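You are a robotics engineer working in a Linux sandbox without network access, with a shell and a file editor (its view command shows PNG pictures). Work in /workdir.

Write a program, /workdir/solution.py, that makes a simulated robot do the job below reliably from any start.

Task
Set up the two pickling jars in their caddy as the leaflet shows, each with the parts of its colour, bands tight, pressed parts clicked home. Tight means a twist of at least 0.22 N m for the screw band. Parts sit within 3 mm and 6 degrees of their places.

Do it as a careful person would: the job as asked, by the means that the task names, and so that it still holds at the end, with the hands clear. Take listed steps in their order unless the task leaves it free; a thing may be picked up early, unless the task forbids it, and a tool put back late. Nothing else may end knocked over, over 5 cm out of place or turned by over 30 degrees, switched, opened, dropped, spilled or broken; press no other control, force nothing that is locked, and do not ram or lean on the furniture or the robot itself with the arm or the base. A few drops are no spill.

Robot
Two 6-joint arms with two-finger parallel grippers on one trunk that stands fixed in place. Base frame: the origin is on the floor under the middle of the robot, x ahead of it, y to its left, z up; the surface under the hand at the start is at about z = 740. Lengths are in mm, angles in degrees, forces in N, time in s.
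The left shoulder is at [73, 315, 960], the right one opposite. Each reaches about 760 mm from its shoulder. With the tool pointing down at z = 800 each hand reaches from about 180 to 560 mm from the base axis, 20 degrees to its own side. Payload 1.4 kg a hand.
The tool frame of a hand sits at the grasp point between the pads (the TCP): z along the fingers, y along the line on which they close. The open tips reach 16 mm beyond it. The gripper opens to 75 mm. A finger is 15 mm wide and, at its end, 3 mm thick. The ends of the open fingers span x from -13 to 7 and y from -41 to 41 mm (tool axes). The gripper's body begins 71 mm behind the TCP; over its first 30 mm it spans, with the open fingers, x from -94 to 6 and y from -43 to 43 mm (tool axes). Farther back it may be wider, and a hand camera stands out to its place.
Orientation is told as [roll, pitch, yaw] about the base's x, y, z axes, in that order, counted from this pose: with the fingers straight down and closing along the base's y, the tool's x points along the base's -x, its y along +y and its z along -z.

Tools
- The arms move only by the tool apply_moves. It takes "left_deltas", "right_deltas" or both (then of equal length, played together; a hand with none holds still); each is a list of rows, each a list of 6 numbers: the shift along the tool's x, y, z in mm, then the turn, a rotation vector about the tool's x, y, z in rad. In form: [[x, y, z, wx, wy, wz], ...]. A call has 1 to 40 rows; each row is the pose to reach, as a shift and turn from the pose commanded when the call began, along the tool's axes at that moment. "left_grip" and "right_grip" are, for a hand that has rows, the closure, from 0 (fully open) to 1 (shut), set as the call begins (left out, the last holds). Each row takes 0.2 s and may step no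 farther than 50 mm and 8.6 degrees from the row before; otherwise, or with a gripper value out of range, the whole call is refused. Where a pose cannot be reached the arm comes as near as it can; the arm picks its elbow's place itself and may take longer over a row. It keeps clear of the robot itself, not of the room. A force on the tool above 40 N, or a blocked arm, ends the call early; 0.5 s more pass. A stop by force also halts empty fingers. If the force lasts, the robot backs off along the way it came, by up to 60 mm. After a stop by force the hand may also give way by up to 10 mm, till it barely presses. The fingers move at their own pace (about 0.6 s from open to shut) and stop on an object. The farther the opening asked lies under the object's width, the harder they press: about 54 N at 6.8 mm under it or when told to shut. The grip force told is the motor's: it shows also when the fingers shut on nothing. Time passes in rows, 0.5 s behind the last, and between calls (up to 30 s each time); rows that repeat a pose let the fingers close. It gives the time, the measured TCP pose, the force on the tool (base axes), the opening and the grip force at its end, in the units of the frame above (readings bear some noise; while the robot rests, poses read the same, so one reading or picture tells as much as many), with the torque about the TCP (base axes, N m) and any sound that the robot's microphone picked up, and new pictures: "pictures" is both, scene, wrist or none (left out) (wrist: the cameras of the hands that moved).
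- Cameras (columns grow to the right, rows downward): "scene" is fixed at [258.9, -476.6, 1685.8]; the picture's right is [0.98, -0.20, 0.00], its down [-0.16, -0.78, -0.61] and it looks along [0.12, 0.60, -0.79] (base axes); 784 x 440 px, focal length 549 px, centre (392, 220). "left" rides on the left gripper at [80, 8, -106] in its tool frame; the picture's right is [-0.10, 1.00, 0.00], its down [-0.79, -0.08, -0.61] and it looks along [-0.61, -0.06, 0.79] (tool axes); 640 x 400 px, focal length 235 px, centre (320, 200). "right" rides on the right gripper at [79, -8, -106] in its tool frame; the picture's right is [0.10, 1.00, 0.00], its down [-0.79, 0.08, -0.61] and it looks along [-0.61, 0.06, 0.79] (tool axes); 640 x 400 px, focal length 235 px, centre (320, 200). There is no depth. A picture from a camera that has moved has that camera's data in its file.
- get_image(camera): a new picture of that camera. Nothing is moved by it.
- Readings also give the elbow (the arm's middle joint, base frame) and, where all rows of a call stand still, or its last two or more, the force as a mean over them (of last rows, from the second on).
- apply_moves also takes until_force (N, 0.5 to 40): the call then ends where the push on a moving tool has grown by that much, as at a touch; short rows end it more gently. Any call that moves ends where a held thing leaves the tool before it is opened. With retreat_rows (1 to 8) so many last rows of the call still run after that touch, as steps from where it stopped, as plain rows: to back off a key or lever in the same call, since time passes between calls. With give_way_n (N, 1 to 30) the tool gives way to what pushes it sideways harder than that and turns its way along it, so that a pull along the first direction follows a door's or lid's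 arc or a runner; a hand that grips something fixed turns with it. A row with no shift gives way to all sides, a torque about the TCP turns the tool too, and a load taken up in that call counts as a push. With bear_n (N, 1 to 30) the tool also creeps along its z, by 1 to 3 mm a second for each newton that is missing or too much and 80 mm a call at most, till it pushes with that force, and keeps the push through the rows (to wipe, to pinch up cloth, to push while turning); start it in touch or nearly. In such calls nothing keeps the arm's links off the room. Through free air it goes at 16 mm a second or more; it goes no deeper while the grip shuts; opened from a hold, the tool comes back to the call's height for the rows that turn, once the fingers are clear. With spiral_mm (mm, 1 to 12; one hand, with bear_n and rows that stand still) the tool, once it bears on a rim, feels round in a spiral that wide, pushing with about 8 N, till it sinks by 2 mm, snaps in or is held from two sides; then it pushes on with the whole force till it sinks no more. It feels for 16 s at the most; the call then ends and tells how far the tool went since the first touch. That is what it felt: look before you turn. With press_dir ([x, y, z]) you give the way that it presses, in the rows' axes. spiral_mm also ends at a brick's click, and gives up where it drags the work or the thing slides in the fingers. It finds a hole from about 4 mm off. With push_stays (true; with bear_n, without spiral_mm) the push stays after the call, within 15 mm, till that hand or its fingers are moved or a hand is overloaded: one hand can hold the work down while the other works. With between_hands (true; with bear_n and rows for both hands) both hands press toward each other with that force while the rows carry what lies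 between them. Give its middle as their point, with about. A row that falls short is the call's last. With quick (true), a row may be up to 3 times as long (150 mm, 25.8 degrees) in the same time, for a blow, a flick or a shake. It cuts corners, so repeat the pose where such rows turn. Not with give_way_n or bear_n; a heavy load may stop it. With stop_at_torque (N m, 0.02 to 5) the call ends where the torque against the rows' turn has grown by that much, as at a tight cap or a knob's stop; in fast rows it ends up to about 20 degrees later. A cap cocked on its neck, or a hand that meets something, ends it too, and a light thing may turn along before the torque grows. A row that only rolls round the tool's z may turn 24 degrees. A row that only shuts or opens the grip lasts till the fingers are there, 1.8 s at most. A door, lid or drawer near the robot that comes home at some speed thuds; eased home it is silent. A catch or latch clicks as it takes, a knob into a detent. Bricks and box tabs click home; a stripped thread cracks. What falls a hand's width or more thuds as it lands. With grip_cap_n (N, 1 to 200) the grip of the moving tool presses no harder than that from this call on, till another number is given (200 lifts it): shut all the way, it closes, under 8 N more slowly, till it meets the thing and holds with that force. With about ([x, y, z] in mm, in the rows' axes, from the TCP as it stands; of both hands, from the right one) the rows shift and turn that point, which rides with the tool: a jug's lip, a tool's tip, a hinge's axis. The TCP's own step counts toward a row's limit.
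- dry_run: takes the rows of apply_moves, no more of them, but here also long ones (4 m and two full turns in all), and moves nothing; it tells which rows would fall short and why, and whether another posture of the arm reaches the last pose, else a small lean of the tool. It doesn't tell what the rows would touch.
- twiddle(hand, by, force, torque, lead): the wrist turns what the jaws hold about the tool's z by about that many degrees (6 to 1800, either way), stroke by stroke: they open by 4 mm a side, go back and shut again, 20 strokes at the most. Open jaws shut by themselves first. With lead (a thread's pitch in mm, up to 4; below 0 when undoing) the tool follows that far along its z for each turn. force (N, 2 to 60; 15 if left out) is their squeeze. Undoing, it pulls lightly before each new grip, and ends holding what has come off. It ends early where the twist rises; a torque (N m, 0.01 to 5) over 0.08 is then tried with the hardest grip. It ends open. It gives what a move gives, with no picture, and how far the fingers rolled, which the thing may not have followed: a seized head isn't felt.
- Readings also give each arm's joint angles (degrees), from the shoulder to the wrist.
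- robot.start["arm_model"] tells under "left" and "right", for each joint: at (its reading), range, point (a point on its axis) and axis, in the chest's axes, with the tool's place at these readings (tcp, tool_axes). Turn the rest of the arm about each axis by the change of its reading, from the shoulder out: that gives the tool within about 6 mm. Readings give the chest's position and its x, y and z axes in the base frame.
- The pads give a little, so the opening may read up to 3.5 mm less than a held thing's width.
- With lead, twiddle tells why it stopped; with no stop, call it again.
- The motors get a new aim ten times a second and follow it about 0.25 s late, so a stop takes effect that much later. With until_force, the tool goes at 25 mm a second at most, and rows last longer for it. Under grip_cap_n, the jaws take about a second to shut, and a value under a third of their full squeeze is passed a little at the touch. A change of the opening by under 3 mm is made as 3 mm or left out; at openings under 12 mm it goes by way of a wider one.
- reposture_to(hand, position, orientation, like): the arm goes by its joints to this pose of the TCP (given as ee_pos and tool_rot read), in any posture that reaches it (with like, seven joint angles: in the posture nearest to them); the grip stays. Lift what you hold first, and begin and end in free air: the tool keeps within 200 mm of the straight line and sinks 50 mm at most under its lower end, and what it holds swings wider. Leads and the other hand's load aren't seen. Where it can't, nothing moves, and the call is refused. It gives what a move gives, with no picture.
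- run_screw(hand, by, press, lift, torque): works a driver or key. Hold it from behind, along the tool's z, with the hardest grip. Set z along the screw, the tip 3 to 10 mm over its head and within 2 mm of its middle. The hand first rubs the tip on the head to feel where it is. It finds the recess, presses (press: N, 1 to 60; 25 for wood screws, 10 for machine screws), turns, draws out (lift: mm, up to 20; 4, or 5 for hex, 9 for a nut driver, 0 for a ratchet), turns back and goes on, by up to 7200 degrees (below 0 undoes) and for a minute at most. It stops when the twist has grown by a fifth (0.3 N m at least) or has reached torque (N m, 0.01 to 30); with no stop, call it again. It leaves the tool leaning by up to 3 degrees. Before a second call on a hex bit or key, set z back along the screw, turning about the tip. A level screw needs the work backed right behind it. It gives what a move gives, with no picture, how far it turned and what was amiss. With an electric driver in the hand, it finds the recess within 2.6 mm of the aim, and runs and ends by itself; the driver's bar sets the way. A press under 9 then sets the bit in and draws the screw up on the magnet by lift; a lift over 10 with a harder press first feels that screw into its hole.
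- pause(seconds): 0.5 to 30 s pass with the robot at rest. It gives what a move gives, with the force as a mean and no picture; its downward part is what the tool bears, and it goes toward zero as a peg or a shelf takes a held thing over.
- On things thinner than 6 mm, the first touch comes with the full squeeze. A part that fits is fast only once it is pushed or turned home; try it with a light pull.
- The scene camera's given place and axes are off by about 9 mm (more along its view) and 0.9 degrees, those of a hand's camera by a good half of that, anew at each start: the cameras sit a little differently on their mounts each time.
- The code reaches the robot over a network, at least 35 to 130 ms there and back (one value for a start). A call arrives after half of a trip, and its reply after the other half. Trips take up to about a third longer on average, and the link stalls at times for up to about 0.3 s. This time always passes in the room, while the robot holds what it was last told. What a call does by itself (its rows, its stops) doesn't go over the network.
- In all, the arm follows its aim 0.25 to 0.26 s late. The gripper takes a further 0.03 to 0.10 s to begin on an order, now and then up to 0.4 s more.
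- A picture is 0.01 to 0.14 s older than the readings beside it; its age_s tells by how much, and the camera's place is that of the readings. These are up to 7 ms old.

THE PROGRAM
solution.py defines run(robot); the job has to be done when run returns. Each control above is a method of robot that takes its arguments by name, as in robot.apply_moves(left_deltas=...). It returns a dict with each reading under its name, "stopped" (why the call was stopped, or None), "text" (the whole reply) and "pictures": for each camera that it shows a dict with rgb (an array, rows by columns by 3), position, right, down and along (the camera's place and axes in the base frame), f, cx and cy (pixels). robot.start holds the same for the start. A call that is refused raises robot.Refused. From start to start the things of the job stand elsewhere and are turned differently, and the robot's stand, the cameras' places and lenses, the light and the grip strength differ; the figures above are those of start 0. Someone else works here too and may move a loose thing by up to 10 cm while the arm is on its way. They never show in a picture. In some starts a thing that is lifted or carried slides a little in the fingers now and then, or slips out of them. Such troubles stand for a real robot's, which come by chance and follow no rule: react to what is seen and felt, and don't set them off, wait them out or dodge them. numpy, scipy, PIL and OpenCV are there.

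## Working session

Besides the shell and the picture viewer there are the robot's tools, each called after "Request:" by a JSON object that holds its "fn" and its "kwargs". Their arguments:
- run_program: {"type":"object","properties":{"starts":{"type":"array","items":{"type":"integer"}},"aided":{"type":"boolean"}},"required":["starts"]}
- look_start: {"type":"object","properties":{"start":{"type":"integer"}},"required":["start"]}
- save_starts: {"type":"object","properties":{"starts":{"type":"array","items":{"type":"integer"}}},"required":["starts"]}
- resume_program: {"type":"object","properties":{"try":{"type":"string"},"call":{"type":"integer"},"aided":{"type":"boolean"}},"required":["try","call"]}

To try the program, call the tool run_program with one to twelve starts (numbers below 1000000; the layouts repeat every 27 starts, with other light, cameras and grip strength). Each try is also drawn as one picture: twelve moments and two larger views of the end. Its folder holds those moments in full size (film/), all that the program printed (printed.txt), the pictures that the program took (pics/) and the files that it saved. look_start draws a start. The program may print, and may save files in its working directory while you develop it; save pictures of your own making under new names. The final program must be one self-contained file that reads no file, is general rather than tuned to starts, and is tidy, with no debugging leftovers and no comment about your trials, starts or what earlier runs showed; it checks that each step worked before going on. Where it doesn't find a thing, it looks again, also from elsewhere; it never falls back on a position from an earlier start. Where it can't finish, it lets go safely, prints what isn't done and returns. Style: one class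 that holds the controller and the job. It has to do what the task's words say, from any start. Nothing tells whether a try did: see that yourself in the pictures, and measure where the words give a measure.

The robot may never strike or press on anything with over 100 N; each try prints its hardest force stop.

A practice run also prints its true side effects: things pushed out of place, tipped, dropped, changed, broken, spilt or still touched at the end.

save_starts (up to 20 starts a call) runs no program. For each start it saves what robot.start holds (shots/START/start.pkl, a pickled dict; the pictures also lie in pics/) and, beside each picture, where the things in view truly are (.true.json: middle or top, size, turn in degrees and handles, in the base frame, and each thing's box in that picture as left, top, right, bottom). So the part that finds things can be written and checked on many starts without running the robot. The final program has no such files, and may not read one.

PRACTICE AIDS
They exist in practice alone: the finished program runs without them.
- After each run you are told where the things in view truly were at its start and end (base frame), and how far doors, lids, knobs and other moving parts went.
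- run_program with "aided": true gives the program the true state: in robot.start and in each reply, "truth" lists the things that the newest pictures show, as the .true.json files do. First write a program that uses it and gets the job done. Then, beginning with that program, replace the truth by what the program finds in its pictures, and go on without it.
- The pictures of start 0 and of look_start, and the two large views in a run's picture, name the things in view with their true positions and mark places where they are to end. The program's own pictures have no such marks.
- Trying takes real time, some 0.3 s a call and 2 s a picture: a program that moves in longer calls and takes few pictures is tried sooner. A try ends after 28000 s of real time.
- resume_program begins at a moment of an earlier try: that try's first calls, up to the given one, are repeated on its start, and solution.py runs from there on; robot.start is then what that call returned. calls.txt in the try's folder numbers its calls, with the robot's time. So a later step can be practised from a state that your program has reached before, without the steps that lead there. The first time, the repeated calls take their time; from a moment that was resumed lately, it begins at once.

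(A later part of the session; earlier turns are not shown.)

```bash
cd /workdir; cat src/g_plan.py
```

```text
    # ------------------------------------------------------------ planning

    @contextmanager
    def foreseen(self, thing):
        """Shows the model as it will be at a part's turn, with the earlier parts in their seats."""
        earlier = [(t, t.parent, t.local) for t in self.order[:self.order.index(thing)] if not t.done]
        for other, *_ in earlier:
            other.parent, other.local = self.seat_of(other)
        try:
            yield
        finally:
            for other, parent, local in earlier:
                other.parent, other.local = parent, local

    def grasp_kinds(self, thing):
        """The tool's poses in a part's frame at which the pads hold it, and the leeway of their lean."""
        part = PARTS[thing.kind]
        sideways = thing.upset or part.tilts[0] > 0 and thing.parent is not self.seat_of(thing)[0]
        pitches = np.radians(np.arange(*(-180, 180) if thing.righting else (-130, 131) if sideways else (-60, 21), 5))
        yaws = np.radians(np.arange(0, 360, 15 if thing.form.turns else 360))
        kinds = hand_pose(pad_height(thing, pitches)[:, None] * UP, yaws[:, None], pitches)
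        return kinds.reshape(-1, 4, 4), 45 if sideways else part.leeway

    def grasps(self, thing, pose, kinds, support, leeway, awkward=False):
        """For each arm and each kind of grasp of a part at a pose: its cost, and the tool's best pose for it.

        Awkward grasps are searched more finely, and may have one finger lower than the other.
        """
        part, on_end = PARTS[thing.kind], abs(pose[2, 2]) > 0.97
        yaws = np.radians(np.arange(0, 360, 360 if thing.form.turns else 180 if not on_end else 5 if awkward else 15))
        most = awkward * (part.roll if on_end else 30)
        yaws, rolls = np.array(list(product(yaws, np.radians(np.arange(-most, most + 1, 10 if on_end else 5))))).T[:, :, None]
        tools = raised(rolled(pose @ standing(yaws) @ kinds, rolls), 7 * abs(rolls) * (not on_end))
        balls = hand_balls(min(thing.width + (10 if support else 16), OPEN))
        rise = part.depth - part.rest + 15 if support else 35
        middle = apply(pose, thing.form.middle[None])
        others = [t for t in self.things if t is not thing and t not in ancestors(support)]
        possible = (tools[..., 2, 2] < 0.1) & ((apply(tools, balls[:, :3])[..., 2] - balls[:, 3]).min(-1) > TABLE - 0.5)
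        cost = np.full((2,) + possible.shape, np.inf)
        for arm, row in zip(self.arms, cost):
            fits = possible & (joint_margin(arm.geometry, joints_for(arm.geometry, tools)) > -0.05)
            q = self.joints_to(arm, raised(tools[fits], np.array([[0], [rise / 2], [rise]])))
            margin = np.degrees(joint_margin(arm.geometry, q).min(0))
            fits[fits], q, margin = margin > 8, q[:, margin > 8], margin[margin > 8]
            if fits.any():
                gap = self.clearance(arm, q, balls, [thing], [None] + ancestors(support), alone=True).min(0)
                rays = (apply(tools[fits], arm.camera.local[None, :3, 3]) - middle) * np.linspace(0.15, 0.7, 7)[:, None]
                row[fits] = np.where(gap > 3, 0, np.inf) + (
                    8 * ramp(gap, 20, 0) ** 2 + 6 * ramp(margin, 30, 6) ** 2 + ((lean(tools[fits]) - part.lean) / leeway) ** 2
                    + (q[0, :, 5] / 1.6) ** 2 + (q[0, :, 4] / 0.6) ** 2 + 3 * ramp(self.room(middle + rays, others).min(1), 6, 0)
                    + sum(3 * np.exp(-(length(q[2] - goal) / 0.4) ** 2) for goal in arm.shunned))
        cost += (rolls / 0.2) ** 2 + (12 * ramp(lean(tools), 15, 35) if support else 0)
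        if thing.kind == "band" and support:
            cost += sum(np.minimum(np.roll(cost, step, axis=1), 20) for step in (-2, -1, 1, 2)) / 8
        return Record(cost=cost.min(1).ravel(), tools=tools[cost.argmin(1), np.arange(len(kinds))].reshape(-1, 4, 4))

    def free_spots(self, thing):
        """Poses on the table, well apart, at which a part could be set down; a fallen one may be let go askew."""
        form, tilts = thing.form, PARTS[thing.kind].tilts
        cells = MAP[::2, ::2].reshape(-1, 3)
        cells = cells[(self.on_table(cells) > 55) & (cells[:, 0] > 230) & (cells[:, 0] < 560) & (abs(cells[:, 1]) < 560)]
        room = self.room(cells + 8 * UP, [t for t in self.things if t is not thing], 120.0) - form.bound
        spots = []
        for cell, free in sorted(zip(cells, room), key=lambda pair: -min(pair[1], 45) + abs(pair[0][0] - 380) / 20):
            if free > 12 - form.height / 4 and all(length(cell - spot) > 70 for spot in spots):
                spots.append(cell)
        if thing.upset:
            spots = sorted(spots[:12], key=lambda spot: length(spot - self.middle(thing)))[:5]
            steady = np.degrees(np.arctan2(form.hull[0].r[0], form.height / 2))
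            tilts = [t for t in tilts if t < 180] + [share * steady for share in (0.3, 0.6, 0.85) if tilts[0] == 0]
            tilts += [100] * int(tilt(self.pose(thing)) > 160)
        yaws = heading(self.pose(self.caddy)[:3, 0]) + np.radians(np.arange(0, 360, 30))
        return [frame(spot) @ stand for spot in spots for t in tilts[:None if thing.upset else 1]
                for stand in resting(thing.kind, t, yaws[:None if t or form.turns else 1])]

    def plan(self, thing, away=False):
        """The next leg of a part's way: to its seat, or to a spot on the table, for a new grasp or to put it away."""
        part, pose, (support, seat) = PARTS[thing.kind], self.pose(thing), self.seat_of(thing)
        held = thing.parent in self.arms
        if not held:
            thing.righting = thing.upset and (tilt(pose) > 100 or 2 * thing.form.radius > part.width + 1)
            thing.width = 2 * thing.form.radius if thing.righting else part.width
        fresh, leeway = self.grasp_kinds(thing)

        def options(kinds, spots):
            return [self.grasps(thing, self.pose(support) @ seat, kinds, support, leeway)] + [
                self.grasps(thing, spot, kinds, None, leeway) for spot in spots]

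        def onward(spots):
            if thing.upset:
                return [RELAY * (1 + tilt(spot) / 30) for spot in spots]
            with self.foreseen(thing):
                costs = np.array([end.cost for end in options(fresh, spots)])
            legs = np.array([(costs + row).min(1) for row in costs]) + RELAY
            best = np.minimum(legs[0], (legs[1:] + legs[0, 1:, None]).min(0, initial=np.inf))
            return list(np.minimum(best[1:], HOPELESS if away else np.inf))

        if held:
            kinds = inverse(thing.local)[None]
            kinds = kinds if thing.form.turns else standing(np.pi / 2 - heading(kinds[0, :3, 1])) @ kinds
            start = Record(cost=np.array([0 if arm.held is thing else np.inf for arm in self.arms]), tools=[pose] * 2)
        else:
            kinds, start = fresh, self.grasps(thing, pose, fresh, thing.parent, leeway)
            if start.cost.min() > RELAY and thing.parent is None:
                start = self.grasps(thing, pose, fresh, None, leeway, awkward=True)
        ends, spots, rest = options(kinds, []), [], [np.inf if away or thing.righting else 0]
        reached = np.isfinite(start.cost).any()
        if reached and (start.cost + ends[0].cost).min() + rest[0] > RELAY + 2 and (away or not self.seated(thing)):
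            spots = self.free_spots(thing)
            ends, rest = options(kinds, spots), rest + onward(spots)
        total = np.array([start.cost + end.cost + more for end, more in zip(ends, rest)])
        index, way = np.unravel_index(total.argmin(), total.shape)
        return Record(arm=self.arms[2 * way // total.shape[1]], grasp=inverse(pose) @ start.tools[way], reached=reached,
                      spot=spots[index - 1] if index else None, tool=ends[index].tools[way], cost=total[index, way])

    def plan_drag(self, thing):
        """How the shut fingers, hooked over a part's far rim or into a band, can draw it to where it can be gripped."""
        pose, (kinds, leeway) = self.pose(thing), self.grasp_kinds(thing)
        body, others = apply(pose, corners(thing.form)), [t for t in self.things if t is not thing]
        foot = self.middle(thing) * [1, 1, 0]
        yaws, pitches, rolls = np.radians(list(product((-20, 0, 20), range(-65, -19, 5), range(-105, 106, 15)))).T
        best = Record(cost=np.inf)
        for arm, aside, far in product(self.arms, np.radians(range(-45, 46, 15)), (30, 45, 60)):
            way = heading(foot - arm.geometry.points[0]) + aside
            ahead = spin(2, way)[:, 0]
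            rim = body[(body @ (ahead + 2 * UP)).argmax()]
            rim = foot + rim[2] * UP + ahead * (-thing.form.solids[-1].r[-1] if thing.kind == "band" else (rim - foot) @ ahead)
            slopes = frame(rim, spin(2, way + yaws) @ spin(1, pitches) @ DOWN)
            tools, shift = slopes @ frame(HOOK, spin(2, rolls)) @ frame(-TIP), -far * ahead
            q = self.joints_to(arm, frame([30 * UP, 0 * UP, shift / 2, shift, shift + 30 * UP])[:, None] @ tools)
            margin = np.degrees(joint_margin(arm.geometry, q).min(0))
            fits = margin > 6
            if fits.any() and self.room(body + np.linspace(0.2, 1, 5)[:, None, None] * shift, others).min() > 6:
                gap = self.clearance(arm, q[:, fits], hand_balls(0), [thing], [None], alone=True).min(0)
                cost = (np.where(gap > 4, 8 * ramp(gap, 20, 0) ** 2, np.inf) + 6 * ramp(margin[fits], 30, 6) ** 2
                        + (6 * pitches ** 2 + 3 * np.cos(rolls) ** 2 + 12 * yaws ** 2)[fits] + far / 20 + 2 * aside ** 2
                        + min(self.grasps(thing, frame(shift) @ pose, kinds, None, leeway).cost.min(), HOPELESS))
                if cost.min() < best.cost:
                    best = Record(cost=cost.min(), arm=arm, shift=shift, touch=inverse(pose) @ tools[fits][cost.argmin()])
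        return best

    def barred(self, thing):
        """Whether a part had better be fetched now, because it will be hard to get at when its turn comes."""
        with self.foreseen(thing):
            later = self.plan(thing)
        return not later.reached or later.cost > 2 * RELAY + 2 and min(later.cost - 2, HOPELESS) > self.plan(thing, True).cost

    def inspect(self, point, eyes, appeal=None):
        """Looks at a point with a free hand, from a place that appeals and is apart from the earlier ones in eyes."""
        choices = []
        for arm in self.arms:
            yaws, pitches, ranges = np.array(list(product(range(-75, 76, 25), range(-45, 16, 15), (200, 240, 300, 400)))).T
            R = spin(2, heading(point - arm.geometry.points[0]) + np.radians(yaws)) @ spin(1, np.radians(pitches)) @ DOWN
            places = point - ranges[:, None] * (R @ [-0.3, 0, 0.95])
            tools = frame(places, R) @ frame(-arm.camera.local[:3, 3])
            q = self.joints_to(arm, tools)
            fits = (joint_margin(arm.geometry, q) > 0.15) & (self.clearance(arm, q, hand_balls(OPEN), alone=True) > 35)
            blind = self.room(point + (places - point)[:, None] * np.linspace(0.25, 0.7, 7)[:, None], self.things).min(1) < 3
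            choices += [(min([200, *(length(eye - other) for other in eyes)]) / 150 - far / 400 + 0.2 * (arm is self.active)
                         + (appeal(eye) if appeal else 2 * (eye - point)[2] / far) - hid, arm, tool, eye)
                        for tool, eye, far, hid in zip(tools[fits], places[fits], ranges[fits], blind[fits]) if not arm.held]
        if not choices:
            return self.look(self.active)
        _, arm, tool, eye = max(choices, key=lambda choice: choice[0])
        eyes.append(eye)
        self.travel(arm, tool)
        return self.look(arm)
```

```bash
cd /workdir; cat src/e_model.py | head -330
```

```text
# ---------------------------------------------------------------- the job

SIDES = ("left", "right")
COLOURS = ("purple", "orange")
STACK = ("jar", "weight", "lid", "band", "grommet", "airlock", "bell", "cap")
PICKLES = {"purple": "cabbage", "orange": "carrot"}
PLAIN = {"caddy": "brown", "weight": "white", "bell": "white", "band": "metal",
         "tamper": "wood", "holder": "wood", "block": "wood"}
MAP = np.stack(np.meshgrid(np.arange(100, 1200, 10.0), np.arange(-1000, 1000, 10.0), TABLE, indexing="ij"), -1)[:, :, 0]


# How a part is held: its width, the lowest height of the fingertips, the squeeze, its weight, the best lean of the
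# fingers with its leeway, and the most roll, in degrees. Where it goes: on what and how high; how far above that place it
# meets the mouth, below which height it stays in when let go, and at which it is let go or rests under the given push.
# How it lies: the height of its widest section, and the tilts at which it can rest, the usual one first.
COLUMNS = "width floor squeeze weight lean leeway roll on height depth stays rest push waist tilts".split()
PARTS = {kind: Record(**dict(zip(COLUMNS, row))) for kind, row in {
    "jar": (50, 91, 200, 3.8, -10, 25, 0, "caddy", 10, 24, 2.8, 0, 2, 50, (0,)),
    "weight": (13.6, 15, 30, 0.4, -20, 10, 10, "jar", 73.3, 29, 4.3, 1.5, 0, 5, (0, 90, 128)),
    "lid": (23.8, 9, 40, 0, -10, 25, 0, "jar", 97, 5, 2.8, 0, 6, 6, (0, 141, 180)),
    "band": (58, 2.5, 40, 0, -5, 20, 0, "jar", 92.3, 12, 9.2, 6.2, 4, 7, (0, 90, 180)),
    "grommet": (22, 9.5, 6, 0, -10, 20, 20, "lid", 10.5, 7.5, 3, 2, 6, 12.5, (0, 56, 90, 180)),
    "airlock": (33, 30, 30, 0, -10, 20, 0, "grommet", 2.5, 14.5, 11.5, 5, 0, 38, (90, 180)),
    "bell": (22, 24, 15, 0, -10, 25, 30, "airlock", 26, 34, 22, 11.5, 0, 17, (0, 90, 180)),
    "cap": (39, 2.5, 30, 0, -10, 20, 0, "airlock", 49, 11, 8, 1, 4, 6, (0, 90, 180)),
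    "tamper": (22, 83, 30, 0.2, -20, 25, 0, "caddy", 10, 24, 2.8, 0, 2, 89, (0, 90))}.items()}
CLICKING = ("grommet", "airlock", "cap")
FASTENED = CLICKING + ("band",)
LOOSE = ("weight", "bell")
TIGHT = 0.37
RELAY, HOPELESS = 5, 60
INNER_VIEWS = [(280, 300, 950, -25, 3), (300, 110, 950, -5, 0), (450, 120, 980, -35, -20), (440, 310, 980, -5, -15)]
OUTER_VIEWS = [(470, 500, 980, 10, -18), (300, 500, 950, 35, 0)]


def ancestors(thing):
    return [thing] + ancestors(thing.parent) if hasattr(thing, "kind") else []


def title(thing):
    return f"{thing.jar} {thing.kind}" if thing.jar else thing.kind


def tilt(pose):
    return np.degrees(np.arccos(np.clip(pose[2, 2], -1, 1)))


def pad_height(thing, pitch):
    """How high above a part's foot the pads take it: to fit it, or to set it upright."""
    part, tips = PARTS[thing.kind], 7 * (abs(np.cos(pitch)) + abs(np.sin(pitch)))
    if not thing.righting:
        return part.floor + tips
    return np.where(np.cos(pitch) > 0, np.maximum(part.waist, 2.5 + tips), np.minimum(part.waist, thing.form.height - 2.5 - tips))


def standing(yaw=0.0):
    return frame(R=spin(2, yaw))


def resting(kind, tilt, yaws):
    """Poses of a thing on the plane z = 0, its middle above the origin and its top tipped toward each yaw."""
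    form, angle = SHAPES[kind], np.radians(tilt)
    height = max((s.r * np.sin(angle) + (form.height / 2 - s.z) * np.cos(angle)).max() for s in form.hull)
    return list(frame(height * UP, spin(2, np.asarray(yaws)) @ spin(1, angle)) @ frame(-form.middle))


def stances(kind, upset=False):
    """The poses in which a thing may lie on the table: as it is laid out or, after a fall, all."""
    turns, tilts = SHAPES[kind].turns, PARTS[kind].tilts[:None if upset else 1] if kind in PARTS else (0,)
    return [pose for tilt in tilts for pose in resting(kind, tilt, np.radians(
        np.arange(0, 360 / turns, 7.5) if turns else np.arange(0, 360, 15 if tilt % 180 else 360)))]


class Mishap(Exception):
    """A move did not go as planned."""


class DeadEnd(Mishap):
    """Trying the same again would not help."""


class Pickler:
    """The controller and the job."""

    def __init__(self, robot):
        self.robot = robot
        self.covariance = np.zeros((0, 0))
        self.nodes, self.chance = [], np.random.default_rng(0)
        self.arms = [self.new_arm(side, robot.start) for side in SIDES]
        self.things = [self.new_thing(kind, colour) for kind in STACK for colour in COLOURS]
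        self.caddy, self.tamper, self.holder = (self.new_thing(kind) for kind in ("caddy", "tamper", "holder"))
        self.things += [self.caddy, self.tamper, self.holder, self.new_thing("block"), self.new_thing("block")]
        self.stand_tamper()
        self.leaflet, self.active, self.order = None, self.arms[0], []
        self.table = np.zeros(MAP.shape[:2], bool)
        self.table_edges = np.zeros((0, 3))

    # ------------------------------------------------------------ the model and its filter

    def new_slot(self, covariance):
        size = len(self.covariance)
        self.covariance = np.pad(self.covariance, (0, len(covariance)))
        self.covariance[size:, size:] = covariance
        return slice(size, size + len(covariance))

    def new_node(self, parent, local, covariance, **rest):
        slot = self.new_slot(covariance)
        self.nodes.append(Record(parent=parent, local=local, slot=slot, loose=np.zeros((6, 6)), **rest))
        return self.nodes[-1]

    def new_thing(self, kind, colour=None):
        shade = PICKLES[colour] if kind == "jar" else PLAIN.get(kind, colour)
        return self.new_node(None, frame(), np.zeros((6, 6)), kind=kind, jar=colour, shade=shade, form=SHAPES[kind],
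                             known=False, sought=False, upset=False, seen=None, misses=0, snags=0, fast=False, done=False,
                             righting=False, width=0, clearest=0, faces=np.zeros(4))

    def new_arm(self, side, start):
        geometry = arm_geometry(start["arm_model"][side], np.round(start["chest position"]))
        foot = geometry.points[0]
        base = self.new_node(None, frame(foot), doubt((15, 6, 6), (0.4, 0.8, 0.01)))
        arm = Record(side=side, geometry=geometry, base=base, errors=np.zeros(JOINT_DOUBT.shape), held=None,
                     slot=self.new_slot(np.diag(JOINT_DOUBT.ravel() ** 2)), slack=np.zeros(6), load=np.zeros(3),
                     outward=np.sign(foot[1]), opening=start[side + "_gripper_width"], astray=True, out=False,
                     green=np.array([0.0, -0.18, 4.7]), shut=False, goal=np.zeros(6), shunned=[])
        arm.q = arm.command = self.joints_read(arm, start)
        arm.present = arm.q, arm.slack
        picture = start["pictures"][side]
        axes = Rotation.from_matrix(np.c_[picture["right"], picture["down"], picture["along"]]).as_matrix()
        mount = inverse(tool_at(geometry, arm.q)) @ frame(picture["position"], axes)
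        arm.camera = self.new_node(arm, mount, doubt(5, 0.5))
        arm.fingers = self.new_node(arm, frame(), np.zeros((6, 6)), kind="fingers", form=SHAPES["fingers"], shade="dark")
        return arm

    @staticmethod
    def joints_read(arm, reply):
        """The joint readings, sharpened by the finer reading of the tool's position."""
        q = arm.geometry.sign * (np.radians(reply[arm.side + "_joint angles"])[JOINTS] - REST)
        poses = links(arm.geometry, q)
        rates = np.cross(joint_axes(poses), poses[6, :3, 3] - poses[:6, :3, 3])
        return q + rates @ np.linalg.solve(rates.T @ rates + 2e4 * np.eye(3), reply[arm.side + "_ee_pos"] - poses[6, :3, 3])

    def locate(self, node):
        """A node's pose in the base frame, and how the filter's state moves it. An arm stands for its tool."""
        if node is None:
            return np.eye(4), np.zeros((6, len(self.covariance)))
        if hasattr(node, "geometry"):
            T, rates = self.locate(node.base)
            terms = error_terms(node.geometry, node.q, node.load, node.slack)
            poses = T @ frame(-node.geometry.points[0]) @ links(node.geometry, node.q + (terms * node.errors).sum(0))
            axes = joint_axes(poses)
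            screws = np.c_[np.cross(poses[:6, :3, 3], axes), axes].T
            rates[:, node.slot] = (screws[:, None] * terms).reshape(6, -1)
            return poses[6], rates
        T, rates = self.locate(node.parent)
        T = T @ node.local
        rates[:, node.slot] = adjoint(T)
        return T, rates

    def pose(self, node):
        if node is None or hasattr(node, "geometry"):
            return self.locate(node)[0]
        return self.pose(node.parent) @ node.local

    def middle(self, thing):
        return apply(self.pose(thing), thing.form.middle[None])[0]

    def relative(self, origin, node):
        (A, origin_rates), (B, rates) = self.locate(origin), self.locate(node)
        return inverse(A) @ B, adjoint(inverse(B)) @ (rates - origin_rates)

    def attach(self, thing, parent, local, covariance, loose=np.zeros((6, 6))):
        """Starts a thing's estimate anew, at a pose in its parent's frame; loose is how it may shift unnoticed."""
        thing.parent, thing.local, thing.loose, thing.known, thing.misses = parent, local, loose, True, 0
        self.covariance[thing.slot], self.covariance[:, thing.slot] = 0, 0
        self.covariance[thing.slot, thing.slot] = covariance

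    def stand_tamper(self):
        self.attach(self.tamper, self.holder, frame(HOLDER_FLOOR * UP), doubt((0.7, 0.7, 0.3), (1.5, 1.5, 0)))
        self.tamper.known, self.tamper.upset = self.holder.known, False

    def put_on_table(self, thing, pose, shift, turn):
        axes = np.kron(np.eye(2), pose[:3, :3])
        turns = bool(thing.form.turns or abs(pose[2, 2]) < 0.95)
        self.attach(thing, None, pose, axes.T @ doubt((shift, shift, 0.1), (0.1, 0.1, turn * turns)) @ axes,
                    axes.T @ doubt((3, 3, 0), (0, 0, turns * min(200 / thing.form.radius, 8))) @ axes)

    def assume(self, arm, q, slack):
        """Takes a new posture; the drift of the joints fades with the way gone."""
        keep = np.exp(-abs(q - arm.q).sum() / np.radians(25) - 0.03)
        drift = np.arange(6, 12) + arm.slot.start
        arm.q, arm.slack = q, slack
        arm.errors[1] *= keep
        self.covariance[drift] *= keep
        self.covariance[:, drift] *= keep
        self.covariance[drift, drift] += (1 - keep ** 2) * JOINT_DOUBT[1] ** 2

    def correct(self, origin, node, fitted):
        """The iterated update of the filter by a pose that was fitted to a picture."""
        H, b, total = fitted.H, fitted.b, np.zeros(len(self.covariance))
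        for _ in range(3):
            A, rates = self.relative(origin, node)
            gain = self.covariance @ rates.T @ np.linalg.inv(np.eye(6) + H @ rates @ self.covariance @ rates.T)
            change = gain @ (b - H @ (pose_to_step(inverse(fitted.A) @ A) - rates @ total)) - total
            total += change
            steps = step_to_pose(np.array([change[other.slot] for other in self.nodes]))
            for other, step in zip(self.nodes, steps):
                other.local = other.local @ step
            for arm in self.arms:
                arm.errors += change[arm.slot].reshape(JOINT_DOUBT.shape)
            if abs(change).max() < 0.5:
                break
        self.covariance -= gain @ H @ rates @ self.covariance
        self.covariance = (self.covariance + self.covariance.T) / 2

    # ------------------------------------------------------------ seeing

    def new_view(self, arm, picture):
        view = Record(arm=arm, q=arm.q, slack=arm.slack, opening=arm.opening, rgb=picture["rgb"], f=picture["f"],
                      centre=np.array([picture["cx"], picture["cy"]]) - 0.5, mask=np.zeros(picture["rgb"].shape[:2], bool))
        view.mask = gripper_mask(view, inverse(arm.camera.local), view.opening)
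        arm.green = develop(view, arm.green)
        return view

    def recall(self, view):
        """Puts the arm of the model where it stood for a picture, and gives the camera's pose."""
        if view.arm.q is not view.q:
            self.assume(view.arm, view.q, view.slack)
        return self.pose(view.arm.camera)

    def visible(self, view, thing, points, A, absent=None):
        """Which points of a thing neither the gripper nor any known thing hides, but for the absent one."""
        P = apply(A, points)
        if thing.kind == "fingers":
            return in_sight(view, P, False) & (points[:, 2] > -45)
        at_tool = apply(view.arm.camera.local, P)
        between = (abs(at_tool[:, 1]) < view.opening / 2 + 1) & (length(at_tool) < 60)
        seen = in_sight(view, P, ~between)
        camera = self.pose(view.arm.camera)
        for other in self.things:
            if other.known and other is not absent and seen.any():
                B = inverse(A) if other is thing else inverse(self.pose(other)) @ camera
                seen[seen] = ~hidden(other.form, apply(B, P[seen]), B[:3, 3])
        return seen

    def shown_edges(self, view, things, absent=None):
        """Points and tangents, in the camera's frame, of those edges of things that are in sight."""
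        found = []
        for thing in things:
            A = self.relative(view.arm.camera, thing)[0]
            points, tangents = edges(view, thing.form, A)
            found.append(np.c_[apply(A, points), tangents @ A[:3, :3].T][self.visible(view, thing, points, A, absent)])
        return np.hsplit(np.vstack(found), 2)

    def observe(self, view, thing, start=None, thorough=False, least=0.0):
        """Fits a thing to a picture and learns from it. True if it's there, False if not, None if out of sight."""
        expected, rates = self.relative(view.arm.camera, thing)
        spread, loose = rates @ self.covariance @ rates.T, thing.loose * (4 if thorough else 1)
        mistakable = thing.shade in COLOURS and thing.parent and not (thing.done or thing.fast)
        if mistakable:
            backdrop, tangents = self.shown_edges(view, ancestors(self.seat_of(thing)[0])[:2], thing)
            marks = on_edges(view, backdrop, tangents)

        def trial(A, covariance, coarse):
            fitted = fit(view, thing.form, thing.shade, A, expected, covariance,
                         lambda points, A: self.visible(view, thing, points, A), coarse)
            if fitted and mistakable:
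                behind = hidden(thing.form, apply(inverse(fitted.A), backdrop), inverse(fitted.A)[:3, 3])
                fitted.merit -= 2 * max(marks[behind].sum() / (behind.sum() + 6) - 0.3, 0)
            return fitted

        def scattered(A, covariance, count):
            return A @ step_to_pose(self.chance.multivariate_normal(np.zeros(6), covariance, count, check_valid="ignore"))

        best, start = None, expected if start is None else start
        trials = [(start, spread, False), (start, spread, True)] + [(start, spread + loose, True)] * bool(loose.any())
        for A, covariance, coarse in trials + [(A, spread + loose, True) for A in scattered(start, spread + loose, 16) if thorough]:
            fitted, margin = trial(A, covariance, coarse), 0.03 if covariance is spread or not thing.parent else 0.14
            if fitted and (not best or fitted.merit > best.merit + margin and (fitted.count > 40 or covariance is spread)):
                best = fitted
            if best and best.merit > 0.45 + 0.1 * thorough:
                break
        if thing.kind == "jar" and not thing.done and best and best.count > 150 and best.support < 0.62:
            rival, wide = best, doubt(4, (2.5, 2.5, 5))
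            for share in (1, 0.25, 0.06):
                rivals = [trial(A, spread + wide, share == 1 and k % 2) for k, A in enumerate(scattered(rival.A, share * wide, 36))]
                rival = max(filter(None, [rival] + rivals), key=lambda fitted: fitted.merit)
            if rival.merit > best.merit + 0.1 and rival.support > 0.5:
                best, loose = rival, loose + wide
        thing.fitted = best
        if not best or best.merit < least - 0.08 * (thing.parent in self.arms):
            return False if best else None
        if misfit(best, expected, spread) > 25:
            self.covariance[thing.slot, thing.slot] += loose
        self.correct(view.arm.camera, thing, best)
        if thing.kind == "jar":
            self.read_label(view, thing)
        return True

    def observe_all(self, view):
        """Fits the things that appear large enough, the largest first, and notes which were seen."""
        camera = self.recall(view)
        for thing in self.things:
            thing.seen, thing.size = None, thing.form.bound * view.f / length(self.pose(thing)[:3, 3] - camera[:3, 3])
        for thing in sorted(self.things, key=lambda thing: -thing.size):
            if thing.known and thing.size > 7 and not (thing.done and thing.kind in LOOSE):
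                thing.seen = self.observe(view, thing)

    def distrust(self, arm, factor):
        """Takes into the filter that an arm's joints may have drifted more than usual."""
        drift = np.arange(6, 12) + arm.slot.start
        self.covariance[drift, drift] += (factor * JOINT_DOUBT[1]) ** 2

    def refit_stack(self, view, jar):
        """Searches for a jar and the parts on it as one body, if together they fit the picture badly."""
        parts = [thing for thing in self.things if jar in ancestors(thing) and (thing.done or thing.fast) and thing.kind not in LOOSE]
        P, tangents = self.shown_edges(view, parts)
        marks = on_edges(view, P, tangents)
        if len(parts) < 2 or len(P) < 100 or marks.mean() > 0.6:
            return
        shifts = self.chance.normal(0, (2, 2, 1), (200, 3)) @ self.pose(view.arm.camera)[:3, :3]
        scores = [on_edges(view, P + shift, tangents).mean() for shift in shifts]
        if max(scores) > marks.mean() + 0.05:
            self.covariance[jar.slot, jar.slot] += doubt((1.5, 1.5, 0.5), (0, 0, 1))
            self.distrust(view.arm, 4)
            start = frame(shifts[np.argmax(scores)]) @ self.relative(view.arm.camera, parts[-1])[0]
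            self.correct(view.arm.camera, parts[-1], Record(A=start, H=np.linalg.inv(doubt(0.7, 30)), b=np.zeros(6)))
            for thing in parts[::-1] * 2:
                thing.seen = self.observe(view, thing)
```

```bash
cd /workdir; cat src/f_move.py; cat src/d_hand.py
```

```text
    # ------------------------------------------------------------ moving

    def take(self, reply):
        """Takes in the readings of a reply."""
        for arm in self.arms:
            q = self.joints_read(arm, reply)
            if abs(q - arm.q).max() > 0.002 or arm is self.active:
                self.assume(arm, q, np.clip(arm.slack + (q - arm.q) / np.radians(0.2), -1, 1))
            arm.present, arm.opening = (arm.q, arm.slack), reply[arm.side + "_gripper_width"]
            arm.force = np.array(reply.get(arm.side + "_mean force", reply[arm.side + "_ft_force"]))
            arm.moment = np.array(reply[arm.side + "_moment"])
        self.listen(reply.get("heard", ""))

    def listen(self, heard):
        """Counts the push fits that hold on the jar next to the hand; one that pops open is taken for the uppermost."""
        tool = self.pose(self.active)[:3, 3]
        jar = min(self.things[:2], key=lambda jar: length(self.middle(jar) - tool))
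        fits = [thing for thing in self.things if thing.kind in CLICKING and thing.jar == jar.jar and thing.parent]
        count = sum(thing.fast for thing in fits) + heard.count("snap") - heard.count("pop")
        for index, thing in enumerate(fits):
            thing.fast, thing.done = index < count, thing.done and index < count

    def return_to_present(self):
        """Puts the arms of the model back, after earlier pictures were recalled."""
        for arm in self.arms:
            self.assume(arm, *arm.present)

    def rejoin(self, arm):
        """Sets the command to the present posture, since a call that ends early leaves it unknown."""
        q, tool = arm.q, tool_at(arm.geometry, arm.q)
        with suppress(self.robot.Refused):
            self.take(self.robot.reposture_to(
                hand=arm.side, position=tool[:3, 3].tolist(),
                orientation=Rotation.from_matrix(tool[:3, :3] @ DOWN).as_euler("xyz", degrees=True).tolist(),
                like=np.insert(np.degrees(REST + arm.geometry.sign * q), 2, 0).tolist()))
            arm.command, arm.astray = q, False

    def send(self, arm, commands, opening=None, **options):
        """Plays rows of joint commands, in as many calls as they need; gives the last reply."""
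        if arm.astray:
            self.rejoin(arm)
        self.active, commands = arm, subdivided(arm.geometry, arm.command, commands)
        if opening is not None:
            options[arm.side + "_grip"], arm.shut = 1 - opening / OPEN, opening == 0
        for first in range(0, len(commands), 40):
            part = commands[first:first + 40]
            rows = pose_to_step(inverse(tool_at(arm.geometry, arm.command)) @ tool_at(arm.geometry, part))
            reply = self.robot.apply_moves(**{arm.side + "_deltas": rows.tolist()}, **options)
            self.take(reply)
            arm.command = part[-1]
            if reply["stopped"] or "out of reach" in reply["text"]:
                arm.command, arm.astray = arm.q, True
                if reply["stopped"] and "stop_at_torque" in options:
                    break
                raise Mishap(reply["stopped"] or "the arm can't get there")
        return reply

    def true_links(self, arm, q):
        errors = (error_terms(arm.geometry, q, arm.load, arm.slack) * arm.errors).sum(-2)
        return self.pose(arm.base) @ frame(-arm.geometry.points[0]) @ links(arm.geometry, q + errors)

    def joints_to(self, arm, T):
        """The joint readings at which the tool truly stands at T."""
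        q = true = joints_for(arm.geometry, frame(arm.geometry.points[0]) @ inverse(self.pose(arm.base)) @ T)
        for _ in range(2):
            q = true - (error_terms(arm.geometry, q, arm.load, arm.slack) * arm.errors).sum(-2)
        return q

    def yielding(self, arm, force, point=None, twist=0.0):
        """How far the command has to lead the joints for the tool to exert a force and a twist about the vertical."""
        poses = self.true_links(arm, arm.q)
        point = poses[6, :3, 3] if point is None else point
        return (torques(poses, point, force) + np.multiply.outer(twist, joint_axes(poses)[:, 2])) / STIFFNESS

    def follow(self, arm, postures, speed, **options):
        """Moves through free air along postures, with the command ahead by what friction and load hold back."""
        path = np.vstack([arm.q, paced(arm.geometry, [arm.q, *postures], speed)])
        lead, commands = arm.command - arm.q, []
        for step, q in zip(np.diff(path, axis=0), path[1:]):
            steady = FRICTION * np.sign(step) - self.yielding(arm, arm.load)
            lead = lead + (steady - lead) * np.minimum(abs(step) / (2 * FRICTION), 1)
            commands.append(q + lead)
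        return self.send(arm, commands, **options)

    def shortfall(self, arm, q, T):
        """By how many mm a posture, kept within the joints' limits, misses a pose."""
        tool = self.true_links(arm, np.clip(q, *arm.geometry.limits.T))[..., 6, :, :]
        return length(apply(tool, FINGER) - apply(T, FINGER)).max(-1)

    def glide(self, arm, goal, speed=12, **options):
        """Moves the tool along a straight line."""
        start = self.pose(arm)
        step, shares = pose_to_step(inverse(start) @ goal), np.linspace(0, 1, 7)[1:, None]
        tools = start @ step_to_pose(shares * step)
        postures = self.joints_to(arm, tools)
        if self.shortfall(arm, postures, tools).max() > 6:
            raise Mishap("a pose is out of reach")
        return self.follow(arm, postures, speed, **options)

    def settle(self, arm, goal, sideways, upward, tries=4):
        """Repeats a short move until the held thing's foot, or else the pads, are within these tolerances."""
        point = np.r_[arm.held.local[:3, 3] if arm.held else PAD, 1]
        for _ in range(tries):
            tool = self.pose(arm)
            miss, turn = (tool - goal) @ point, pose_to_step(inverse(tool) @ goal)[3:]
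            if length(miss[:2]) < sideways and abs(miss[2]) < upward and length(turn) < 0.025:
                break
            self.glide(arm, goal)

    def grip(self, arm, opening, force=200):
        """Sets the fingers and waits for them."""
        self.send(arm, [arm.command], opening, grip_cap_n=force)
        for _ in range(4):
            before = arm.opening
            self.send(arm, [arm.command] * 2)
            if abs(arm.opening - before) < 0.5:
                break

    def look(self, arm):
        """Takes a picture with a hand's camera and brings the model up to date."""
        view = self.new_view(arm, self.robot.get_image(camera=arm.side)["pictures"][arm.side])
        if arm.opening > OPEN - 1:
            self.observe(view, arm.fingers, least=0.48)
        self.observe_all(view)
        if sum(thing.size * (1 if thing.seen else -1) for thing in self.things if thing.seen is not None) < 0:
            self.distrust(arm, 8)
            self.observe_all(view)
        for thing in self.things:
            if thing.kind == "jar" and thing.done and thing.known and thing.size > 42:
                self.refit_stack(view, thing)
        self.follow_changes(view)
        return view

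    def clearance(self, arm, q, balls, ignored=(), touched=(), alone=False, credit=0):
        """The least gap between the arm and its surroundings, for each posture.

        The fingers alone may come near the things in touched, where None stands for the table.
        The credit is added to the gap at the trunk, which the robot keeps by itself.
        """
        poses = self.true_links(arm, q)
        P = np.concatenate([apply(poses[..., 6, :, :], balls[:, :3]), arm_balls(poses)], axis=-2)
        radii = np.r_[balls[:, 3], ARM_RADII]
        fingers = 100 * (np.arange(len(radii)) < 2 * len(FINGER_BALLS))
        things = [thing for thing in self.things if thing not in ignored and thing is not arm.held]
        gaps = [P[..., 2] - TABLE + fingers * (None in touched),
                self.room(P, [thing for thing in things if thing not in touched]),
                self.room(P, [thing for thing in things if thing in touched]) + fingers]
        gaps += [edge[2] + (100 if abs(edge[1]) > 0.7 else 0) - P[..., :2] @ edge[:2]
                 for edge in self.table_edges if edge[0] > -0.7]
        if self.leaflet is not None:
            x, y, z = np.moveaxis(apply(inverse(self.leaflet), P), -1, 0)
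            gaps.append(np.max([0.48 * z - 0.88 * x, abs(y) - LEAFLET[0, 1], z - LEAFLET[2, 2], -x], axis=0) - 8)
        other = self.true_links(self.other(arm), self.other(arm).q)
        centres = np.vstack([apply(other[6], np.array([[-15, 0, -30], [-44, 0, -100], [60, 0, -115]])), arm_balls(other)])
        gaps += [length(P - centre) - radius for centre, radius in zip(centres, (70, 75, 60, 60, 50, 50)) if not alone]
        return np.minimum((np.min(gaps, axis=0) - radii).min(-1), trunk_gap(arm.geometry, q, balls) + credit)

    def other(self, arm):
        return self.arms[arm is self.arms[0]]

    def balls(self, arm):
        """Balls that fill the hand and mark the corners of what it holds."""
        load = apply(arm.held.local, corners(arm.held.form)) if arm.held else np.zeros((0, 3))
        return np.vstack([hand_balls(arm.opening), np.pad(load, ((0, 0), (0, 1)))])

    def withdraw(self, arm):
        """Takes the hand straight up, or back where it can't rise, until it is clear of everything."""
        for _ in range(4):
            tool, balls = self.pose(arm), self.balls(arm)
            now, steps = self.clearance(arm, arm.q, balls), np.arange(6, 127, 6.0)
            ways = UP - np.multiply.outer([0, 0.5, 1.5, 9], tool[:3, 2])
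            goals = frame((ways / length(ways)[:, None])[:, None] * steps[:, None]) @ tool
            q = self.joints_to(arm, goals)
            gaps = self.clearance(arm, q, balls)
            rank = np.arange(len(ways))[:, None]
            fine = ((gaps > now - 1.5) | (rank == 0)) & (self.shortfall(arm, q, goals) < 3)
            worth = np.where(np.logical_and.accumulate(fine, axis=1), np.minimum(gaps, 15) - steps / 30 - rank, -np.inf)
            if now > 10 or worth.max() < now + 1:
                break
            self.glide(arm, goals.reshape(-1, 4, 4)[worth.argmax()])

    def detours(self, arm, q):
        """Raised, drawn back and tipped postures near one end of a path, and what each costs."""
        tool = self.true_links(arm, q)[6]
        inward = (arm.geometry.points[0] - tool[:3, 3]) * [1, 1, 0]
        inward /= length(inward)
        swings = (0,) if arm.held and arm.held.kind == "jar" else (0, -0.25, 0.25)
        up, back, swing = np.array(list(product(range(0, 241, 30), (*range(0, 241, 40), -40, -80), swings))).T[..., None]
        turns = Rotation.from_rotvec(swing * np.cross(inward, UP)).as_matrix()
        postures = self.joints_to(arm, frame(tool[:3, 3] + up * UP + back * inward, turns @ tool[:3, :3]))
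        fits = joint_margin(arm.geometry, postures) > 0.05
        postures[0], fits[0] = q, True
        return postures[fits], (up + 0.8 * abs(back) + 300 * abs(swing))[fits, 0]

    def route(self, arm, goal):
        """The shortest clear path to a posture, by way of one detour at each end."""
        balls, ends = self.balls(arm), np.array([arm.q, goal])
        tips, gaps = self.true_links(arm, ends)[:, 6, :3, 3], self.clearance(arm, ends, balls, credit=14)
        (firsts, first_costs), (lasts, last_costs) = (self.detours(arm, q) for q in ends)
        costs = first_costs[:, None] + last_costs + 60 * length(firsts[:, None] - lasts)

        def clear(start, end, margin):
            q = np.linspace(start, end, int(abs(end - start).sum() / 0.04) + 3)
            away = length(self.true_links(arm, q)[:, None, 6, :3, 3] - tips)
            return (self.clearance(arm, q, balls, credit=14) > np.minimum((gaps - 2 + 0.2 * away).min(1), margin)).all()

        for margin in (22, 10):
            leaves = cache(lambda i: clear(ends[0], firsts[i], margin))
            arrives = cache(lambda j: clear(lasts[j], goal, margin))
            pairs = zip(*np.unravel_index(costs.argsort(axis=None), costs.shape))
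            for i, j in islice(((i, j) for i, j in pairs if leaves(i) and arrives(j)), 1500):
                if clear(firsts[i], lasts[j], margin):
                    return [firsts[i], lasts[j], goal]
        raise Mishap("no clear path")

    def travel(self, arm, goal):
        """Takes the tool to a pose along a clear path, once the other arm is out of the way."""
        if self.other(arm).out:
            self.park(self.other(arm))
        arm.out, arm.goal, self.active = True, self.joints_to(arm, goal), arm
        self.withdraw(arm)
        self.follow(arm, self.route(arm, arm.goal), 25 if arm.held else 40)

    def park(self, arm):
        pitch = np.radians(lean(self.pose(arm))) if arm.held and arm.held.kind == "jar" else 0.0
        goal = hand_pose((235, 400 * arm.outward, 985), 0.5 * arm.outward, pitch)
        self.withdraw(arm)
        self.follow(arm, self.route(arm, self.joints_to(arm, goal)), 40)
        arm.out = False

# ---------------------------------------------------------------- the hand

PAD = np.array([-1.0, 0.0, 9.0])
TIP = np.array([-1.0, 0.0, 16.0])
HOOK = np.array([-5.0, 0.0, 13.0])
OPEN = 75.0
# Balls that fill the hand, as x, y, z and radius; a finger's y is counted from the face of its pad.
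FINGER_BALLS = np.array([
    [4, 1.5, 14, 2], [3, 2.5, 7, 3], [2, 3.5, -2, 4], [1, 4.5, -12, 5], [-2, 8, -27, 8], [-6, 11, -44, 12],
    [-7, 13, -62, 14], [-6, 1.5, 13, 2], [-10, 2, 6, 2.5], [-17, 2.5, -2, 3], [-25, 3, -11, 3.5], [-33, 4, -20, 4],
    [-44, 5, -32, 5], [-58, 5, -45, 6], [-75, 5, -55, 7], [-88, 4, -62, 6], [-25, 8, -40, 9], [-35, 10, -60, 12],
    [-58, 8, -62, 9]])
BODY_BALLS = np.array([[x, y, -86, 18] for x in (-10, -44, -78) for y in (-29, 0, 29)] + [
    [-44, 0, -122, 38], [-44, 0, -166, 42], [87, 0, -115, 25], [55, 0, -135, 18], [20, 0, -140, 18]])
ARM_RADII = np.array([45, 40, 40])


def hand_balls(opening):
    finger = FINGER_BALLS + [0, opening / 2, 0, 0]
    return np.vstack([finger, finger * [1, -1, 1, 1], BODY_BALLS])


def arm_balls(poses):
    """Centres of balls round the wrist and the forearm."""
    elbow, wrist = poses[..., 2, :3, 3], poses[..., 3, :3, 3]
    return np.stack([wrist, 0.7 * wrist + 0.3 * elbow, 0.4 * wrist + 0.6 * elbow], axis=-2)


def hand_pose(point, yaw, pitch):
    """The tool's pose with the pads at a point; below zero, pitch swings the fingers ahead."""
    return frame(point, spin(2, yaw) @ spin(1, pitch) @ DOWN) @ frame(-PAD)


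def lean(tool):
    """A tool's pitch in degrees."""
    return np.degrees(np.arctan2(tool[..., 2, 0], -tool[..., 2, 2]))


def rolled(tools, angles):
    """Tools turned about their pads so that one finger sinks and the other rises."""
    pads = apply(tools, PAD[None])[..., 0, :]
    turns = np.cross(tools[..., :3, 1], UP) * angles[..., None]
    return frame(pads, Rotation.from_rotvec(turns.reshape(-1, 3)).as_matrix().reshape(turns.shape + (3,))) @ frame(-pads) @ tools


def raised(T, height):
    return frame(np.multiply.outer(height, UP)) @ T


def joint_margin(geometry, q):
    return np.minimum(q - geometry.limits[:, 0], geometry.limits[:, 1] - q).min(-1)


def trunk_gap(geometry, q, balls):
    """How far the hand stays from the zone that the robot keeps clear round its trunk."""
    P = abs(apply(tool_at(geometry, q), balls[:, :3]))
    return (length(np.maximum(P - TRUNK, 0)) - balls[:, 3]).min(-1) - 32


def paced(geometry, postures, speed):
    """Rows of postures along a path, with a soft start and end, at a speed in mm a row."""
    postures = np.array(postures)
    turns = np.degrees(abs(np.diff(postures, axis=0)))
    shifts = length(np.diff(tool_at(geometry, postures)[:, :3, 3], axis=0))
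    way = np.r_[0, np.cumsum(np.max([turns.max(1) / 3, turns.sum(1) / 7, shifts / speed], axis=0) + 1e-6)]
    count = int(way[-1] + min(way[-1], 2) + 1)
    steps = np.minimum(np.minimum(np.arange(1, count + 1), np.arange(count, 0, -1)), 3)
    return np.column_stack([np.interp(np.cumsum(steps) * way[-1] / steps.sum(), way, q) for q in postures.T])


def subdivided(geometry, start, commands):
    """The commands within the joints' limits, with rows put in where a step would be too long."""
    commands = np.clip(np.vstack([start, commands]), *geometry.limits.T)
    tools = tool_at(geometry, commands)
    steps = pose_to_step(inverse(tools[:-1]) @ tools[1:])
    counts = 1 + np.maximum(length(steps[:, :3]) / 47, length(steps[:, 3:]) / 0.14).astype(int)
    return np.vstack([np.linspace(a, b, count + 1)[1:] for a, b, count in zip(commands, commands[1:], counts)])
```

```bash
cd /workdir; cat dev/lab.py; cat dev/sum.sh; cat dev/zoom.py; cat dev/ed.py; cat dev/wrapper.py
```

```text
"""Development wrapper: logs, keeps pictures with overlays, pickles the state for resume_program."""
import os
os.environ['OMP_NUM_THREADS']=os.environ['OPENBLAS_NUM_THREADS']='1'
import sys, pickle, time, traceback, zlib
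sys.path.insert(0,'/workdir/dev')
from show import *
class Counter:
    def __init__(s,robot,n=0): s.r=robot; s.n=n; s.start=robot.start; s.Refused=robot.Refused; s.last=None; s.t=0
    def __getattr__(s,name):
        f=getattr(s.r,name)
        def g(**kw):
            s.n+=1; rep=f(**kw); s.last=rep; s.t=rep.get("t",s.t)
            extra=[l for l in rep['text'].split('\n') if not l.startswith(('t:','left_','right_','chest','left joints','right joints','stops so far'))]
            if extra and name!='get_image': log(f'   [{s.n}]',' | '.join(extra)[:300])
            return rep
        return g
def log(*a):
    with open('log.txt','a') as f: print(*a,file=f)
def name(t): return f"{(t.jar or '')[:1]}.{t.kind}"
def off(c,t):
    T=c.offset(t); return f"{T[:3,3].round(1)} tilt {np.degrees(np.arccos(min(T[2,2],1))):.1f}"
def traced(fn):
    def g(s,*a,**k):
        n=s.robot.n; r=getattr(Pickler,fn)(s,*a,**k); arm=s.active
        if fn!='settle' or s.verbose>1: log(f'  {fn} [{n}-{s.robot.n}]',*[x for x in a if isinstance(x,(int,float))],'off '+off(s,arm.held) if arm.held and length(s.offset(arm.held)[:3,3])<70 else '','F',arm.force.round(1),'Mz',arm.moment[2],'w',arm.opening,*([r] if isinstance(r,(bool,np.bool_)) else []))
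        return r
    return g
class Lab(Pickler):
    verbose=1; only_early=False
    def state(s):
        r=s.robot; s.robot=None; s.calls=r.n; F=[t.form for t in s.things]
        for t in s.things: t.form=None
        b=pickle.dumps(s); s.robot=r
        for t,f in zip(s.things,F): t.form=f
        return b
    def save(s,tag): open(f'state_{s.robot.n}.pkl','wb').write(s.state()); log(f'== {tag} at call {s.robot.n} t {s.robot.t} real {time.time()%1e5:.0f}')
    @staticmethod
    def thaw(b):
        s=pickle.loads(b)
        for t in s.things: t.form=SHAPES[t.kind]
        for a in s.arms: a.fingers.form=SHAPES['fingers']
        if not hasattr(s,"chance"): s.chance=np.random.default_rng(0)
        if not hasattr(s,"order"): s.order=[]
        for t in s.things:
            for k,v in dict(clearest=0,upset=False,snags=0,righting=False,width=PARTS[t.kind].width if t.kind in PARTS else 0).items(): t.__dict__.setdefault(k,v)
        for a in s.arms:
            a.geometry.limits[2,0]=np.radians(-71)
            for k,v in dict(shut=False,goal=np.zeros(6),shunned=[],astray=False).items(): a.__dict__.setdefault(k,v)
        return s
    @staticmethod
    def load(run,n,robot):
        s=Lab.thaw(open(glob.glob(f'/workdir/runs/{run}/state_{n}.pkl')[0],'rb').read()); s.robot=Counter(robot,s.calls); return s
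    def new_view(s,arm,picture):
        if s.robot is not None and hasattr(s.robot,'n'):
            pic=dict(picture); pic['rgb']=cv2.imencode('.png',pic['rgb'])[1]
            pickle.dump((zlib.compress(s.state(),1),arm.side,pic),open(f'look_{s.robot.n}.pkl','wb'))
        return super().new_view(arm,picture)
    def look(s,arm):
        was=[t.known for t in s.things]; v=super().look(arm); n=s.robot.n
        tcp=s.pose(arm)[:3,3]; near=[t for t in s.things if t.seen is False or t.seen and length(apply(s.pose(t),t.form.middle[None])[0]-tcp)<90]
        log(f'   look {n}:',*[f"{name(t)}{'' if t.seen else '!'}({t.fitted.count},{t.fitted.coloured:.2f},{t.fitted.support:.2f})" for t in near if t.fitted], *(['off',off(s,arm.held)] if arm.held and length(s.offset(arm.held)[:3,3])<70 else []),
            *[f"{'FOUND' if t.known else 'LOST'} {name(t)} {s.pose(t)[:3,3].round()}" for t,w in zip(s.things,was) if t.known!=w])
        return v
    def glide(s,arm,goal,*a,**k):
        rep=super().glide(arm,goal,*a,**k); T=s.pose(arm)
        if s.verbose>1: log(f'    glide {s.robot.n} miss',T[:3,3]-goal[:3,3],np.degrees(length(pose_to_step(inverse(T)@goal)[3:])).round(1),'F',arm.force)
        return rep
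    def plan(s,thing,away=False):
        t=time.process_time(); leg=super().plan(thing,away); T=s.pose(thing)@leg.grasp
        f=lambda T:f"{T[:3,3].round()} yaw {np.degrees(heading(T[:3,1]))-90:.0f} lean {np.degrees(np.arctan2(T[2,0],-T[2,2])):.0f}"
        if not getattr(s,'quiet',0): log(f' plan {name(thing)} {leg.arm.side} cost {leg.cost:.1f} {f(T) if not leg.arm.held else "held"} -> {"RELAY" if leg.spot is not None else "seat"} {f(leg.tool)} ({time.process_time()-t:.1f}s)')
        return leg
    def plan_drag(s,thing):
        b=super().plan_drag(thing)
        if np.isfinite(b.cost): T=s.pose(thing)@b.touch; log(' drag',name(thing),s.middle(thing).round(),b.arm.side,b.cost.round(1),b.shift.round(),'z',T[:3,2],'x',T[:3,0])
        return b
    def survey(s):
        if s.caddy.known: return
        super().survey(); log('survey missing',[name(t) for t in s.missing()],'table',s.table_edges[:,2],*[f'{name(t)}{s.pose(t)[:2,3].round()}' for t in s.things],[t.faces.round(1) for t in s.things[:2]])
    def handle(s,thing,early=False):
        if not (early and any(t.done for t in s.things)) and (early or not s.only_early): super().handle(thing,early)
    def barred(s,thing):
        q=getattr(s,'quiet',0); s.quiet=True; r=super().barred(thing); s.quiet=q
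        if r: log('BARRED',name(thing))
        return r
    def identify(s,thing):
        super().identify(thing); log(f'IDENTIFIED [{s.robot.n}]',name(thing),s.middle(thing).round(),'tilt',tilt(thing.local).round(),'yaw',np.degrees(heading(thing.local[:3,2])).round())
    def steps(s):
        if s.order: return [s.order[i:i+2] for i in range(0,len(s.order),2)]
        return super().steps()
    def advance(s,thing,away=False):
        s.save(name(thing))
        try: return super().advance(thing,away)
        except Mishap as e: log(f'MISHAP [{s.robot.n}] {name(thing)}: {e}',[f.name for f in traceback.extract_tb(e.__traceback__)][2:]); raise
    def pin(s,thing): log(f' DONE {name(thing)} {off(s,thing)}',thing.faces.round(1) if thing.kind=='jar' else ''); super().pin(thing)
    def inspect(s,point,*a): log('  inspect',point.round()); return super().inspect(point,*a)
    def get(s,kind,jar=None): return next(t for t in s.things if t.kind==kind and t.jar==jar)
    def work(s):
        super().work(); s.save('end'); log('cpu',time.process_time())
    for fn in ('bear','press','tight','tighten','leave','close_on','insert','set_down','recover','settle','drag'): locals()[fn]=traced(fn)
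def replay(run,n):
    b,side,pic=pickle.load(open(glob.glob(f'/workdir/runs/{run}/look_{n}.pkl')[0],'rb')); c=Lab.thaw(zlib.decompress(b)); pic['rgb']=cv2.imdecode(pic['rgb'],1)
    arm=c.arms[SIDES.index(side)]; v=c.new_view(arm,pic); return c,arm,v
#!/bin/sh
# sum.sh RUN : mishaps and oddities of each start
for d in /workdir/runs/$1_start*; do echo "#### $(basename $d) $(tail -2 $d/log.txt | tr '\n' ' ') | $(tail -1 $d/printed.txt)"; grep -E 'MISHAP|LOST|FOUND|out of reach|stopped|survey missing \[.[^]]|heard.*(thud|crack)' $d/log.txt | sed -E 's/^ +look ([0-9]+):.*((LOST|FOUND).*)/  look \1 \2/; s/ table \[.*//; s/; the commanded pose is now the measured one//' | cut -c1-${2:-170} | head -${3:-25}; done
# zoom.py NAME size RUN:N ... : raw and overlaid close-ups round a thing
from lab import *
ims=[];raw=[]; nm=sys.argv[1]; half=float(sys.argv[2]); W=int(os.environ.get('W',380))
for a in sys.argv[3:]:
    if ':' in a: run,n=a.split(':')
    else: n=a
    c,arm,v=replay(run,n)
    if not os.environ.get('PRE'): c.observe_all(v)
    t=next(t for t in c.things if name(t)==nm); cam=c.recall(v); P=apply(inverse(cam),c.middle(t)[None]); uv=project(v,P)[0]; r=half*v.f/P[0,2]; k=W/2/r
    M=np.array([[-k,0,W/2+k*uv[0]],[0,-k,W/2+k*uv[1]]]); im=cv2.warpAffine((255*(v.rgb/255.)**.75).astype(np.uint8),M,(W,W),flags=cv2.INTER_CUBIC); ov=im.copy()
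    for o in c.things:
        if o.known:
            A=inverse(cam)@c.pose(o); X,_=edges(v,o.form,A); X=X[c.visible(v,o,X,A)]
            for p in project(v,apply(A,X))@M[:,:2].T+M[:,2]: cv2.circle(ov,tuple(np.rint(p).astype(int).tolist()),1,((0,255,0) if o.seen is not False else (255,0,0)) if o is t else (0,200,255),-1)
    cv2.putText(im,f'{run[-2:]}:{n}',(5,20),0,.6,(255,255,0),2); raw.append(im); ims.append(ov)
n=max(1,min(len(ims),1920//W)); rows=[]
for i in range(0,len(ims),n):
    pad=[ims[0]*0]*(n-len(ims[i:i+n])); rows+=raw[i:i+n]+pad+([] if os.environ.get('RAW') else ims[i:i+n]+pad)
sheet(rows,n)
def sub(f,a,b,n=1):
    s=open(f'/workdir/src/{f}.py').read(); assert s.count(a)>=1,(f,a); assert n==0 or s.count(a)==n,(f,a,s.count(a)); open(f'/workdir/src/{f}.py','w').write(s.replace(a,b))
def between(f,a,b,new):
    s=open(f'/workdir/src/{f}.py').read(); i=s.index(a); j=s.index(b,i+1) if b else len(s); open(f'/workdir/src/{f}.py','w').write(s[:i]+new+s[j:])
import sys; sys.path.insert(0,'/workdir/dev')
from lab import *
Lab.verbose=2
def run(robot): Lab(Counter(robot)).work()
```

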